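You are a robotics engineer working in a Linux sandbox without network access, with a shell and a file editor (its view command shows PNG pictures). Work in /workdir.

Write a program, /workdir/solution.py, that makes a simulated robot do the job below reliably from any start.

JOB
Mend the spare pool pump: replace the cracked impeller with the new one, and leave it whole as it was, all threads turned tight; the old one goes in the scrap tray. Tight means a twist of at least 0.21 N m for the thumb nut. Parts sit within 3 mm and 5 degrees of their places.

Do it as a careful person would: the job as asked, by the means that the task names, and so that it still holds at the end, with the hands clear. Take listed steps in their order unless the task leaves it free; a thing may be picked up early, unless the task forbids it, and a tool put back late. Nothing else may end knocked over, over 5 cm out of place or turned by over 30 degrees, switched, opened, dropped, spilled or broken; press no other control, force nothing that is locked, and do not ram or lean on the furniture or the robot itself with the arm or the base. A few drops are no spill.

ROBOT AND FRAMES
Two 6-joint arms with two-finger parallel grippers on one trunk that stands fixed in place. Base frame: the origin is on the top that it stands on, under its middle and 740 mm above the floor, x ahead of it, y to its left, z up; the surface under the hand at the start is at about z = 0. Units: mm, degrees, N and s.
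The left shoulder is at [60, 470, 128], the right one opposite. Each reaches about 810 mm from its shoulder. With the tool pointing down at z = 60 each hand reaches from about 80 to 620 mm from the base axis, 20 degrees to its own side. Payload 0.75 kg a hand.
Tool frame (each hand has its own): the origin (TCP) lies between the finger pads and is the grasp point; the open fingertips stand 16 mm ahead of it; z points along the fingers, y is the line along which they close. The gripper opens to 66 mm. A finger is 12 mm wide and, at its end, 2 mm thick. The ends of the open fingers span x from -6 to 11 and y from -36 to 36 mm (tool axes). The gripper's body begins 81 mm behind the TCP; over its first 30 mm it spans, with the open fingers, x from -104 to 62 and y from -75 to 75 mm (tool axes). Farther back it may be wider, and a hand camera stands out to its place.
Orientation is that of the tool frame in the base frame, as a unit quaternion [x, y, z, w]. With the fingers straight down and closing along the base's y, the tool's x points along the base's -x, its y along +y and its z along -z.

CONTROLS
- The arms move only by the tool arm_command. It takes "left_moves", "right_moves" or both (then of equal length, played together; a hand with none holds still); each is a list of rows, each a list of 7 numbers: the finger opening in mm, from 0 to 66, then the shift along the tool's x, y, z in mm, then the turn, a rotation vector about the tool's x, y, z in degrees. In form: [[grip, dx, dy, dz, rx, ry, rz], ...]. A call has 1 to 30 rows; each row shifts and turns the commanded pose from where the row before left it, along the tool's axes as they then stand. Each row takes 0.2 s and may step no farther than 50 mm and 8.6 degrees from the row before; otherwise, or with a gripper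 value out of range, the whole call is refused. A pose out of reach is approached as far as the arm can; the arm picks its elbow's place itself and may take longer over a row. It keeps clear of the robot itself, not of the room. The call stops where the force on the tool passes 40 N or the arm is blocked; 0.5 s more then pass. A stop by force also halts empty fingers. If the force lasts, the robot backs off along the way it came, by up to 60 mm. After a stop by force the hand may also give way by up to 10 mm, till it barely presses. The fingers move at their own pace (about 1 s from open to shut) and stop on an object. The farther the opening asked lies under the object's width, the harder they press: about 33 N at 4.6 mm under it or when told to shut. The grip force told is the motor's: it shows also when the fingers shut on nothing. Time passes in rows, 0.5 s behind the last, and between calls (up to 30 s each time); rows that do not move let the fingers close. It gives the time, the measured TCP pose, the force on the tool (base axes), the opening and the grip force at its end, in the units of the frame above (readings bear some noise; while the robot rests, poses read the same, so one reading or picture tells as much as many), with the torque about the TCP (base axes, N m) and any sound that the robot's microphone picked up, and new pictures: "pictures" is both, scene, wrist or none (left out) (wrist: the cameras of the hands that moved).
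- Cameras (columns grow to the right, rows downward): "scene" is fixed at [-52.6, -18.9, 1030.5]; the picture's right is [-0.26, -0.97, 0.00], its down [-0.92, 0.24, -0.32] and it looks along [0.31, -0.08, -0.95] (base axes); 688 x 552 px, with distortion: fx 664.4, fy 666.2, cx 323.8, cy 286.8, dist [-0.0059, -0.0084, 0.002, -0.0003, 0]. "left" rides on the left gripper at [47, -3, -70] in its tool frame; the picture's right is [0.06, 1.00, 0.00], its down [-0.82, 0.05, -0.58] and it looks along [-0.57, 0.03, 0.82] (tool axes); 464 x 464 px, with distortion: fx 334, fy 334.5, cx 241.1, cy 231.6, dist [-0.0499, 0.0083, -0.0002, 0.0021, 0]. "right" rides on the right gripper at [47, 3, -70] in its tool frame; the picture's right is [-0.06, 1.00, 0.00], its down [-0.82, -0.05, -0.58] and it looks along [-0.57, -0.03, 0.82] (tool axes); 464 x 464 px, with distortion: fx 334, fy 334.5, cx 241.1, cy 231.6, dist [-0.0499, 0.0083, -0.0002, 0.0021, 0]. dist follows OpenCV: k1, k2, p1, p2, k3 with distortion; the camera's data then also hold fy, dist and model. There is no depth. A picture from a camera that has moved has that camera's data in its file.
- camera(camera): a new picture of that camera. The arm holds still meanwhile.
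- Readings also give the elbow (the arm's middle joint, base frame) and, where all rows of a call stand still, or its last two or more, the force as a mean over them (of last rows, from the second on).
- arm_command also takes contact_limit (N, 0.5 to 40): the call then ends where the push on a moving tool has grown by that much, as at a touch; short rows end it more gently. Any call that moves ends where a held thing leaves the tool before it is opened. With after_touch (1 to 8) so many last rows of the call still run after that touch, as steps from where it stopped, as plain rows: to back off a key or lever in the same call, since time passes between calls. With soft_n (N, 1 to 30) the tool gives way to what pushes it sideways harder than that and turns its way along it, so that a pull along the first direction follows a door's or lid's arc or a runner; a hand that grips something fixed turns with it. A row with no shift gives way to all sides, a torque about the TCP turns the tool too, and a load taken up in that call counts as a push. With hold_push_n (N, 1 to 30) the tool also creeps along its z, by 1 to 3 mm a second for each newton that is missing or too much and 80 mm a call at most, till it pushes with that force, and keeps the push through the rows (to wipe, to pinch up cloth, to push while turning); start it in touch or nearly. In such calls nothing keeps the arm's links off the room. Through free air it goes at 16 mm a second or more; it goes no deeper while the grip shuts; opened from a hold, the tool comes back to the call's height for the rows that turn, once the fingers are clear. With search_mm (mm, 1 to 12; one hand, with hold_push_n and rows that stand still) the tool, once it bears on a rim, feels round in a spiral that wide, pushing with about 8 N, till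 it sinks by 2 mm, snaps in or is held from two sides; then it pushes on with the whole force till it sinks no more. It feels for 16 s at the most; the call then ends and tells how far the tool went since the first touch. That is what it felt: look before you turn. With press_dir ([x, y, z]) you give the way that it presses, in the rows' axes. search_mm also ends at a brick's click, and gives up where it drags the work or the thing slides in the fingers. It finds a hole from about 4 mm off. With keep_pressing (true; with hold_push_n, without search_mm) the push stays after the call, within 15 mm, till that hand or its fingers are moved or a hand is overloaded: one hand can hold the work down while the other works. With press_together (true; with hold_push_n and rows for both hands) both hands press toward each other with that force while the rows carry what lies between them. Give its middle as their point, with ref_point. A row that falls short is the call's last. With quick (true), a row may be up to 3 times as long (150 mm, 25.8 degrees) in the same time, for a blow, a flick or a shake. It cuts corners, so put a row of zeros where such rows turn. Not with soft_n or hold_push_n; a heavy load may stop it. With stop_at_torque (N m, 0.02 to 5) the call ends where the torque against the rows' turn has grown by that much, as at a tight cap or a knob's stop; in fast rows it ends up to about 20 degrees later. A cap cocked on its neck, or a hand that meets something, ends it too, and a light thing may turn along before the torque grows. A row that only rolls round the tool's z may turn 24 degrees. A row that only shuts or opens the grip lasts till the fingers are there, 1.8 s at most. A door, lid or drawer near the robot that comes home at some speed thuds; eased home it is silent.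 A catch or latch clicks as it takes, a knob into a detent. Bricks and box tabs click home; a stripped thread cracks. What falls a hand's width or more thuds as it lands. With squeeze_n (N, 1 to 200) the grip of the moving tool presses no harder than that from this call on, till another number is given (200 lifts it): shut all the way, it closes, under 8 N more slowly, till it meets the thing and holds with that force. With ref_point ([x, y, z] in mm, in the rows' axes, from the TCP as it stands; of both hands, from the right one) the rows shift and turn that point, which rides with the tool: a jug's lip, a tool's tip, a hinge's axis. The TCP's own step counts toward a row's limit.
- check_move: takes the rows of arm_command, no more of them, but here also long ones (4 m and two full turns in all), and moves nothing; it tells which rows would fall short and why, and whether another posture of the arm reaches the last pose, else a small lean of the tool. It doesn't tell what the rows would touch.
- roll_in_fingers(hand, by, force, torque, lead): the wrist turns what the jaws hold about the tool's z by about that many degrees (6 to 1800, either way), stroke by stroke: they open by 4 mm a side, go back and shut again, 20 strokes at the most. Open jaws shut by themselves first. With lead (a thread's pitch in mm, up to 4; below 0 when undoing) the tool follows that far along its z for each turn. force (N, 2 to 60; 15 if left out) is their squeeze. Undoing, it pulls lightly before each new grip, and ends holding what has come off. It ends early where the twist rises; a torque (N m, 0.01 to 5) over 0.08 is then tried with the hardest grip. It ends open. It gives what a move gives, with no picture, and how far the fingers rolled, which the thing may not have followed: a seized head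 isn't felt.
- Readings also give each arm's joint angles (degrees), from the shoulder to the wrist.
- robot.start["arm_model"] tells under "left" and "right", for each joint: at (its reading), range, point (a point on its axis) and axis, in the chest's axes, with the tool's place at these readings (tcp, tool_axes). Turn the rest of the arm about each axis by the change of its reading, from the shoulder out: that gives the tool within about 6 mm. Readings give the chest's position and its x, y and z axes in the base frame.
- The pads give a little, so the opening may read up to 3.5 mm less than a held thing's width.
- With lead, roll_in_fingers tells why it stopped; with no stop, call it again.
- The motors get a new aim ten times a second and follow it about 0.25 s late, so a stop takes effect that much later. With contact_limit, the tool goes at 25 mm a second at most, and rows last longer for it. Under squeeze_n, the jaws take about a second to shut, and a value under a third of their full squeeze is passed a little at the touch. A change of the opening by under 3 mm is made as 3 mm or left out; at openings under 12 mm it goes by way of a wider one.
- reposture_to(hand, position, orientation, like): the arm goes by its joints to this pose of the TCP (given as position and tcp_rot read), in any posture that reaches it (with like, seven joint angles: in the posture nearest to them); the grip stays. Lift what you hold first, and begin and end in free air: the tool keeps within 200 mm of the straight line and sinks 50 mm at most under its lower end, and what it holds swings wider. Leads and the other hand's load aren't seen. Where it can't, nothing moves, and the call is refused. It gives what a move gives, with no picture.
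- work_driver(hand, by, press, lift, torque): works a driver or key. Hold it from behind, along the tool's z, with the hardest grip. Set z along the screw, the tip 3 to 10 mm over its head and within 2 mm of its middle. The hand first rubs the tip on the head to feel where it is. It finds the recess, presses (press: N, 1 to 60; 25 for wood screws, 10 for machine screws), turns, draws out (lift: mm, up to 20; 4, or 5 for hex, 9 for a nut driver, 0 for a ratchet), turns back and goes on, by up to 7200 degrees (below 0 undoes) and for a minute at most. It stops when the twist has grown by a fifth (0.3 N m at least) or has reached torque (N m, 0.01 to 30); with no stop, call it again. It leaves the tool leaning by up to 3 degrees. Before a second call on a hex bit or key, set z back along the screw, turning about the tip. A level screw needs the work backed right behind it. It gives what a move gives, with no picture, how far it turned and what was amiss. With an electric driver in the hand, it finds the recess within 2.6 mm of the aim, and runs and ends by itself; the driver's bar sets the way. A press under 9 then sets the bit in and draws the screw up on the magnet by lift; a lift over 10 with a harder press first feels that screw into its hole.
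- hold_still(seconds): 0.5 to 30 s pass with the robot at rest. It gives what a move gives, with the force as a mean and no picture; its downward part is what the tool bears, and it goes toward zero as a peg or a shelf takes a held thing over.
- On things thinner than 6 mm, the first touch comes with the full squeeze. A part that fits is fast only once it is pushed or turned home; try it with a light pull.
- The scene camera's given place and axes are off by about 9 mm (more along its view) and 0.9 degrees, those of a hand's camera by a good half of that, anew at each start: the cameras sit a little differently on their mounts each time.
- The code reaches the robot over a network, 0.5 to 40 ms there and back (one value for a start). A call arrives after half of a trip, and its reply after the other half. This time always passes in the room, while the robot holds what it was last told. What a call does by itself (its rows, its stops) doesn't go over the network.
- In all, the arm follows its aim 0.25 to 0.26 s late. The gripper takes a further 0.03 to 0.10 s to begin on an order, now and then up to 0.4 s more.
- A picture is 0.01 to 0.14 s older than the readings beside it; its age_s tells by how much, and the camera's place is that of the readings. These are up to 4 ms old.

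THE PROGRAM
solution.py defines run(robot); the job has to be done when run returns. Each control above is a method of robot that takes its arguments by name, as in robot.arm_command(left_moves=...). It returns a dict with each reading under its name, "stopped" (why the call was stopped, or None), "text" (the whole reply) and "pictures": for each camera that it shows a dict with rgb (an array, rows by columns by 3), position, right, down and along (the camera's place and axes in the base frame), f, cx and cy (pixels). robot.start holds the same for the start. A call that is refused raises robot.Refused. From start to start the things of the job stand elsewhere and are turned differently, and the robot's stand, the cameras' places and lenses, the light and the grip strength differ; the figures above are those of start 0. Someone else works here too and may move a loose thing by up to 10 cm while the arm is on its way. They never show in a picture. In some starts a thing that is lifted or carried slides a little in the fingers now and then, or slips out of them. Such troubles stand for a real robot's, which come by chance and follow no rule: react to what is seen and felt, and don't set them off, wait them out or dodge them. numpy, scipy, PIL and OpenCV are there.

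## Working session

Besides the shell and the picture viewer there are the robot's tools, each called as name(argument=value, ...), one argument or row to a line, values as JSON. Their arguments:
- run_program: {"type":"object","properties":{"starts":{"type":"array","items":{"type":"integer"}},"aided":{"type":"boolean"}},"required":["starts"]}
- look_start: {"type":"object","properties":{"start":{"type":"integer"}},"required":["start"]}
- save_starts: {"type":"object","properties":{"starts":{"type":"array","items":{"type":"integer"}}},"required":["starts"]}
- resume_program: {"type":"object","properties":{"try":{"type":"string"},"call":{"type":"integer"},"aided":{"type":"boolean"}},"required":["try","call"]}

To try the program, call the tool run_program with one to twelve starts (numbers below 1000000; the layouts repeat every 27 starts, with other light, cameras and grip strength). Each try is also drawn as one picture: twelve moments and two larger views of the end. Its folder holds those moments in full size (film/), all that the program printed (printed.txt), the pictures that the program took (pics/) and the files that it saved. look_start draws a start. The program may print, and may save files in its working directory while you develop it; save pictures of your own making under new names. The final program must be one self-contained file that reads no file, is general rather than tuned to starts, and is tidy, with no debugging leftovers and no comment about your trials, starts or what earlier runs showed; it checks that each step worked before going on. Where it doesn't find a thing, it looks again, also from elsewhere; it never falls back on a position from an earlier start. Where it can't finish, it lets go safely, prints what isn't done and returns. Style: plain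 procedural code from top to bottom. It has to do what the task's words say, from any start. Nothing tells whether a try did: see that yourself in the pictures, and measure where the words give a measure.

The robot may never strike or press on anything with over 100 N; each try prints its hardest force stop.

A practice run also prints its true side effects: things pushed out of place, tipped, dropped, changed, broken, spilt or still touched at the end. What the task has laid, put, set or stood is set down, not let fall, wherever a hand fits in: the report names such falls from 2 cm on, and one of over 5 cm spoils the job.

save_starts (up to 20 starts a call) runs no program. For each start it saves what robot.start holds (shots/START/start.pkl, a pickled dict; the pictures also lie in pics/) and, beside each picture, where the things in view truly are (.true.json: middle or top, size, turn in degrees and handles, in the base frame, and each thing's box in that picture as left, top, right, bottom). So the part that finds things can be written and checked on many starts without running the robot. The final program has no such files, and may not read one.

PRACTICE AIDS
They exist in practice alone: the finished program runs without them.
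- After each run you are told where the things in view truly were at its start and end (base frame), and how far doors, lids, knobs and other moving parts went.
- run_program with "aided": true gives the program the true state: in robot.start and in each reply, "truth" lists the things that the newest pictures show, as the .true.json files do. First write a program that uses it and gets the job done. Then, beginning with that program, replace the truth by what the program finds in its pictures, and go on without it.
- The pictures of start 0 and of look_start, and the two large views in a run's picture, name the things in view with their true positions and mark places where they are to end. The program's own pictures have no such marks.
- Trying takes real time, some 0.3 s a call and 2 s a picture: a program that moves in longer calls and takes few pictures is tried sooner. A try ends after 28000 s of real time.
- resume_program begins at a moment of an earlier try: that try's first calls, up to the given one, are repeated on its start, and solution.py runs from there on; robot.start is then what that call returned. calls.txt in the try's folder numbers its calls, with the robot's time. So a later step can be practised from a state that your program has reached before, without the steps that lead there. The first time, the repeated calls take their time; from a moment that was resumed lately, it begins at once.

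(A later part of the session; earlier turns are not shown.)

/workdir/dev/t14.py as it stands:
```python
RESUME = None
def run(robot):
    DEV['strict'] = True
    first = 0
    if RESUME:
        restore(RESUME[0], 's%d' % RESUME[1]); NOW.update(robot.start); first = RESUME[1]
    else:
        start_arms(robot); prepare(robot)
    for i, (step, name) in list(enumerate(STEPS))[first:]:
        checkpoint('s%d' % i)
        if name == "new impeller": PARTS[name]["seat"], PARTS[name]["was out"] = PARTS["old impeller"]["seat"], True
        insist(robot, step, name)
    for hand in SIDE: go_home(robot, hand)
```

```bash
cd /workdir/dev; wc -l p*.py t14.py; cat build.sh; cat p0_dev.py; cat p1_core.py
```

```text
   51 p0_dev.py
  270 p1_core.py
  244 p2_calib.py
  169 p3_parts.py
  196 p4_plan.py
  282 p5_handle.py
  130 p6_nuts.py
  106 p7_job.py
   13 t14.py
 1461 total
#!/bin/bash
# build.sh tail.py : development build
cd /workdir/dev; cat p1_core.py p0_dev.py $(ls p[2-8]_*.py) > lib.py; cat lib.py $1 > ../solution.py; python3 -m py_compile ../solution.py; rm -rf ../__pycache__

# DEV-BEGIN
import pickle, time, os
np.set_printoptions(precision=2, suppress=True, linewidth=220)
DEV = {"n": 0, "log": None, "t0": time.time(), "views": []}
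def note(*a):
    if DEV["log"] is None: DEV["log"] = open("notes.txt", "w")
    print("[%d %.0fs]" % (DEV["n"], NOW.get("time", 0)), *[("%.2f" % v if isinstance(v, (float, np.floating)) else v) for v in a], file=DEV["log"], flush=True)
def trace(control, arguments, reply):
    DEV["n"] += 1
    if reply.get("stopped"): note("STOPPED", control, reply["stopped"])
    extra = [l for l in reply.get("text", "").split("\n") if not l.startswith(("time:", "left_", "right_", "chest", "left joints", "right joints", "taken", "stops so far"))]
    if extra and not reply.get("stopped"): note("TEXT", control, " | ".join(extra)[:400])
def checkpoint(name):
    note("CHECKPOINT", name)
    pickle.dump((ARM, NOW, dict(JOB, PARTS=PARTS), DEV["n"]), open("state_%s.pkl" % name, "wb"))
def restore(run, name):
    a, n, j, k = pickle.load(open("/workdir/runs/%s/state_%s.pkl" % (run, name), "rb"))
    ARM.update(a); NOW.update(n); PARTS.update(j.pop("PARTS", {})); JOB.update(j); DEV["n"] = k
    for p in PARTS.values(): p["kind"] = {"nut": NUT, "impeller": IMPELLER, "diffuser": DIFFUSER, "housing": HOUSING, "tray": TRAY}[p["kind"]["name"]]
def keep(view, tag):
    os.makedirs("views", exist_ok=True)
    name = "%04d_%s" % (DEV["n"], tag)
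    pickle.dump((dict(view, truth=NOW.get("truth")), ARM, dict({k: v for k, v in JOB.items() if k not in ("bare", "seen", "strange", "free")}, PARTS={n: dict(p, kind=p["kind"]["name"]) for n, p in PARTS.items()})), open("views/%s.pkl" % name, "wb"))
def truth(name, near=None):
    t = [t for t in NOW.get("truth") or [] if t["name"] == name]
    if near is not None: t = sorted(t, key=lambda t: length(np.array(t["centre"][:2]) - near[:2]))
    return (t[0]["centre"], t[0]["yaw"], t[0]["tilt"]) if t else None
# DEV-END

# DEV-BEGIN
def resync(robot, h):
    ARM[h]['bias'][:] = 0
    p, R = forward(h, ARM[h]['q'] + sag(ARM[h]['q']))
    call(robot, 'reposture_to', hand=h, position=[float(x) for x in p], orientation=[float(x) for x in Rotation.from_matrix(R).as_quat()], like=NOW[h + '_joint angles'])
    ARM[h]['aim'] = (p, R); ARM[h]['lean'][:] = 0
def tour(robot, h, target, tag, views=((0, 0, 150), (10, 70, 150), (10, -70, 150), (35, 0, 150), (0, 150, 150))):
    for tilt, turn, d in views:
        p, R = viewing_pose(h, target, tilt, turn, d)
        if reaches(h, p, R):
            swing(robot, h, p, R); look(robot, h, tag)
# DEV-END

# DEV-BEGIN
def dev_truth(name, at):
    kind = PARTS[name]["kind"]
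    key = {"nut": "thumb nut", "housing": "pump housing", "diffuser": "pump diffuser", "tray": "scrap tray"}.get(kind["name"], "new impeller" if "new" in name else "cracked impeller")
    t = [t for t in NOW.get("truth") or [] if t["name"] == key]
    t = sorted(t, key=lambda t: length(np.array(t["centre"]) - at))
    return "TRUE %s z%s yaw %s tilt %s" % (t[0]["centre"][:2], t[0]["foot_top_z"], t[0]["yaw"], t[0]["tilt"]) if t else ""
# DEV-END
"""Replaces the cracked impeller of the pool pump."""
from itertools import combinations

import cv2
import numpy as np
from scipy.ndimage import distance_transform_edt, gaussian_filter, map_coordinates
from scipy.optimize import least_squares
from scipy.spatial.transform import Rotation

# The arms: links in mm, joints in degrees (the third of the seven read joints is rigid and left out).
SIDE = {"left": 1, "right": -1}
SHOULDER = {h: np.array([60.0, 470.0 * s, 128.0]) for h, s in SIDE.items()}
SENSE = {"left": np.array([-1, 1, 1, -1, 1, -1.0]), "right": np.ones(6)}
UPPER_ARM, FOREARM, HAND, ELBOW_BEND = 305.8, 300.0, 199.65, 11.25
JOINT_LOW = np.array([-170, -100, 30, -100, 5, -171.0])
JOINT_HIGH = np.array([170, 66, 170, 100, 122, 171.0])
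FRICTION = np.array([0.25, 0.58, 0.38, 0.1, 0.15, 0.27])
DOWN = np.diag([-1.0, 1.0, -1.0])
UP = np.array([0.0, 0.0, 1.0])
FINGERTIP = 15.7

ARM = {}
NOW = {}
JOB = {}
PARTS = {}


class Trouble(Exception):
    """A step can't be finished."""


# ---------------------------------------------------------------- kinematics

def rot_y(angle):
    c, s = np.cos(np.radians(angle)), np.sin(np.radians(angle))
    return np.array([[c, 0, s], [0, 1, 0], [-s, 0, c]])


def rot_z(angle):
    c, s = np.cos(np.radians(angle)), np.sin(np.radians(angle))
    return np.array([[c, -s, 0], [s, c, 0], [0, 0, 1]])


def to_vector(rot):
    return Rotation.from_matrix(rot).as_rotvec(degrees=True)


def to_matrix(vector):
    return Rotation.from_rotvec(vector, degrees=True).as_matrix()


def length(vector):
    return float(np.linalg.norm(vector))


def bearing(vector):
    return float(np.degrees(np.arctan2(vector[1], vector[0])))


def wrap(angle, period=360):
    return (angle + period / 2) % period - period / 2


def at_height(point, z):
    return np.array([point[0], point[1], z], float)


def forward(hand, q):
    a = q * SENSE[hand]
    plane = rot_z(a[0])
    fore = plane @ rot_y(a[1] + a[2])
    rot = fore @ rot_z(a[3]) @ rot_y(a[4]) @ rot_z(a[5])
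    upper = (plane @ rot_y(a[1] + ELBOW_BEND))[:, 2]
    return SHOULDER[hand] + UPPER_ARM * upper + FOREARM * fore[:, 2] + HAND * rot[:, 2], rot


def inverse(hand, point, rot):
    """The elbow-up joints for a pose; a pose too far away gives the stretched arm."""
    w = point - HAND * rot[:, 2] - SHOULDER[hand]
    c = np.clip((w @ w - UPPER_ARM ** 2 - FOREARM ** 2) / (2 * UPPER_ARM * FOREARM), -1, 1)
    bend = np.arccos(c)
    lean = np.arctan2(np.hypot(w[0], w[1]), w[2]) - np.arctan2(FOREARM * np.sin(bend), UPPER_ARM + FOREARM * c)
    arm = [bearing(w), np.degrees(lean) - ELBOW_BEND, np.degrees(bend) + ELBOW_BEND]
    m = (rot_z(arm[0]) @ rot_y(arm[1] + arm[2])).T @ rot
    wrist = [np.arctan2(m[1, 2], m[0, 2]), np.arccos(np.clip(m[2, 2], -1, 1)), np.arctan2(m[2, 1], -m[2, 0])]
    return np.r_[arm, np.degrees(wrist)] * SENSE[hand]


def joints_for(hand, point, rot):
    """The joint readings at which the hand truly has this pose."""
    return inverse(hand, point - ARM[hand]["shift"], rot) - ARM[hand]["offset"]


def within_range(q, margin=0.0):
    return bool(np.all(q >= JOINT_LOW + margin) and np.all(q <= JOINT_HIGH - margin / 3))


def reaches(hand, point, rot, margin=0.0):
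    return within_range(joints_for(hand, point, rot), margin)


def read_pose(hand):
    return np.array(NOW[hand + "_position"], float), Rotation.from_quat(NOW[hand + "_tcp_rot"]).as_matrix()


def read_joints(hand):
    coarse = np.delete(np.array(NOW[hand + "_joint angles"], float), 2)
    fine = inverse(hand, *read_pose(hand))
    return fine if np.abs(fine - coarse).max() < 2 else coarse


def pose_of(hand, q):
    point, rot = forward(hand, q + ARM[hand]["offset"])
    return point + ARM[hand]["shift"], rot


def true_pose(hand):
    return pose_of(hand, read_joints(hand))


def planned_pose(hand):
    return pose_of(hand, ARM[hand]["q"])


def lag(hand):
    """How far the hand is held off its planned place."""
    return true_pose(hand)[0] - planned_pose(hand)[0]


def facing(hand, point, tilt=0.0, turn=0.0):
    """Fingers down and leaning away from the shoulder by tilt, the whole then turned about the vertical."""
    return rot_z(bearing(point - SHOULDER[hand]) + turn) @ rot_y(-tilt) @ DOWN


def sag(q):
    """How far each joint's aim has to lead it to bear the arm's weight."""
    tool = 0.08 * np.sin(np.radians(q[1] + q[2] + q[4]))
    fore = 0.45 * np.sin(np.radians(q[1] + q[2])) + tool
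    upper = 0.75 * np.sin(np.radians(q[1] + ELBOW_BEND)) + fore
    return np.array([0, -1.37 * upper, -1.05 * fore, 0, -3 * tool - 0.1, 0])


# ---------------------------------------------------------------- motion

def call(robot, control, **arguments):
    reply = getattr(robot, control)(**arguments)
    NOW.update({key: value for key, value in reply.items() if key != "pictures"})
    trace(control, arguments, reply)  # DEV
    return reply


def adopt_pose(hand, slack=None):
    """Takes up where a control that moves by itself, or a stop, has left the arm."""
    arm, q = ARM[hand], read_joints(hand)
    arm["q"] = q
    if slack is None:
        arm["lean"] = np.zeros(6)
        arm["aim"] = forward(hand, q + sag(q) + arm["bias"])
    else:
        arm["aim"] = read_pose(hand)


def play(robot, hand, path, grips=None, rest=0, **options):
    """Takes the joints through path, a row for each, with the aims led by sag and friction."""
    arm = ARM[hand]
    rows, states = [], []
    (point, rot), last, lean = arm["aim"], arm["q"], arm["lean"]
    for i, q in enumerate(path):
        lean = np.clip(lean + (q - last) / 0.04, -1, 1)
        aim = forward(hand, q + sag(q) + arm["friction"] * lean + arm["bias"])
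        shift, turn = aim[0] - point, to_vector(rot.T @ aim[1])
        parts = int(max(length(shift) / 49, length(turn) / 8.4)) + 1
        if length(shift) < 0.15 and length(turn[:2]) < 0.15 and abs(turn[2]) > 8:
            shift, turn, parts = np.zeros(3), turn * [0, 0, 1], int(abs(turn[2]) / 23.9) + 1
        grip = arm["grip"] if grips is None else grips[i]
        for _ in range(parts):
            row = np.round(np.r_[grip, rot.T @ shift / parts, turn / parts], 1)
            rows.append([float(value) for value in row])
            point, rot = point + rot @ row[1:4], rot @ to_matrix(row[4:])
            states.append(((point, rot), q, lean))
        last = q
    arm["grip"] = rows[-1][0]
    rows += [[arm["grip"], 0, 0, 0, 0, 0, 0]] * rest
    states += states[-1:] * rest
    pictures = options.pop("pictures", None)
    calls = (len(rows) + 29) // 30
    for part in np.array_split(np.arange(len(rows)), calls):
        if pictures and part[-1] == len(rows) - 1:
            options["pictures"] = pictures
        reply = call(robot, "arm_command", **{hand + "_moves": [rows[i] for i in part]}, **options)
        if reply["stopped"]:
            adopt_pose(hand, slack=True)
            break
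        arm["aim"], arm["q"], arm["lean"] = states[part[-1]]
        if "out of reach" in reply["text"]:
            adopt_pose(hand)
    return reply


def joint_path(hand, start, goal, step=40.0):
    """Joint settings from start to goal that ease in and out, none farther apart than a row allows."""
    for count in range(1, 200):
        shares = np.linspace(0, 1, count + 1)
        path = [start + (goal - start) * s for s in 0.6 * shares + 0.4 * (3 * shares ** 2 - 2 * shares ** 3)]
        poses = [forward(hand, q) for q in path]
        if all(length(b[0] - a[0]) <= step and length(to_vector(a[1].T @ b[1])) <= 7.5
               for a, b in zip(poses, poses[1:])):
            break
    return path[1:]


def straight_path(hand, start, goal, step):
    turn = to_vector(start[1].T @ goal[1])
    count = int(max(length(goal[0] - start[0]) / step, length(turn) / 7)) + 1
    return [joints_for(hand, start[0] + (goal[0] - start[0]) * s, start[1] @ to_matrix(turn * s))
            for s in np.linspace(0, 1, count + 1)[1:]]


def glide(robot, hand, point, rot, step=15.0, **options):
    """Moves the hand in a straight line."""
    path = straight_path(hand, planned_pose(hand), (point, rot), step)
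    if not all(within_range(q, -4) for q in path):
        raise Trouble("a place is out of the %s arm's reach" % hand)
    return play(robot, hand, path, **options)


def shift_by(robot, hand, shift, step=15.0, **options):
    point, rot = planned_pose(hand)
    return glide(robot, hand, point + shift, rot, step, **options)


def swing(robot, hand, point, rot, **options):
    """Moves the hand through free air by its joints."""
    goal = joints_for(hand, point, rot)
    if not within_range(goal, -4):
        raise Trouble("a place is out of the %s arm's reach" % hand)
    return play(robot, hand, joint_path(hand, ARM[hand]["q"], goal), **options)


def settle(robot, hand, point, rot, within=0.6, tries=6):
    """In free air, corrects the aim until the hand has the pose; gives the distance that is left."""
    arm, goal = ARM[hand], joints_for(hand, point, rot)
    for attempt in range(tries + 1):
        q = read_joints(hand)
        arm["bias"] = np.clip(arm["bias"] + (arm["q"] - q) * (0.7 if attempt == 0 else 0.4), -4, 4)
        arm["q"] = q
        now, now_rot = true_pose(hand)
        miss = max(length((now - point) * [1, 1, 0.5]), length(to_vector(now_rot.T @ rot)) * 0.7)
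        note("settle", attempt, now - point, to_vector(now_rot @ rot.T), arm["bias"])  # DEV
        if miss < within or attempt == tries:
            return miss
        play(robot, hand, [np.where(np.abs(goal - q) > 0.04, goal, q)], rest=1)


def set_grip(robot, hand, opening, **options):
    ARM[hand]["grip"] = float(opening)
    return call(robot, "arm_command", **{hand + "_moves": [[float(opening), 0, 0, 0, 0, 0, 0]]}, **options)


def opening(hand):
    return NOW[hand + "_grip_width"]


def start_arms(robot):
    NOW.update(robot.start)
    for hand in SIDE:
        ARM[hand] = {"offset": np.zeros(6), "shift": np.zeros(3), "mount": np.zeros(6), "bias": np.zeros(6),
                     "friction": FRICTION.copy(), "grip": 66.0}
        adopt_pose(hand)
```

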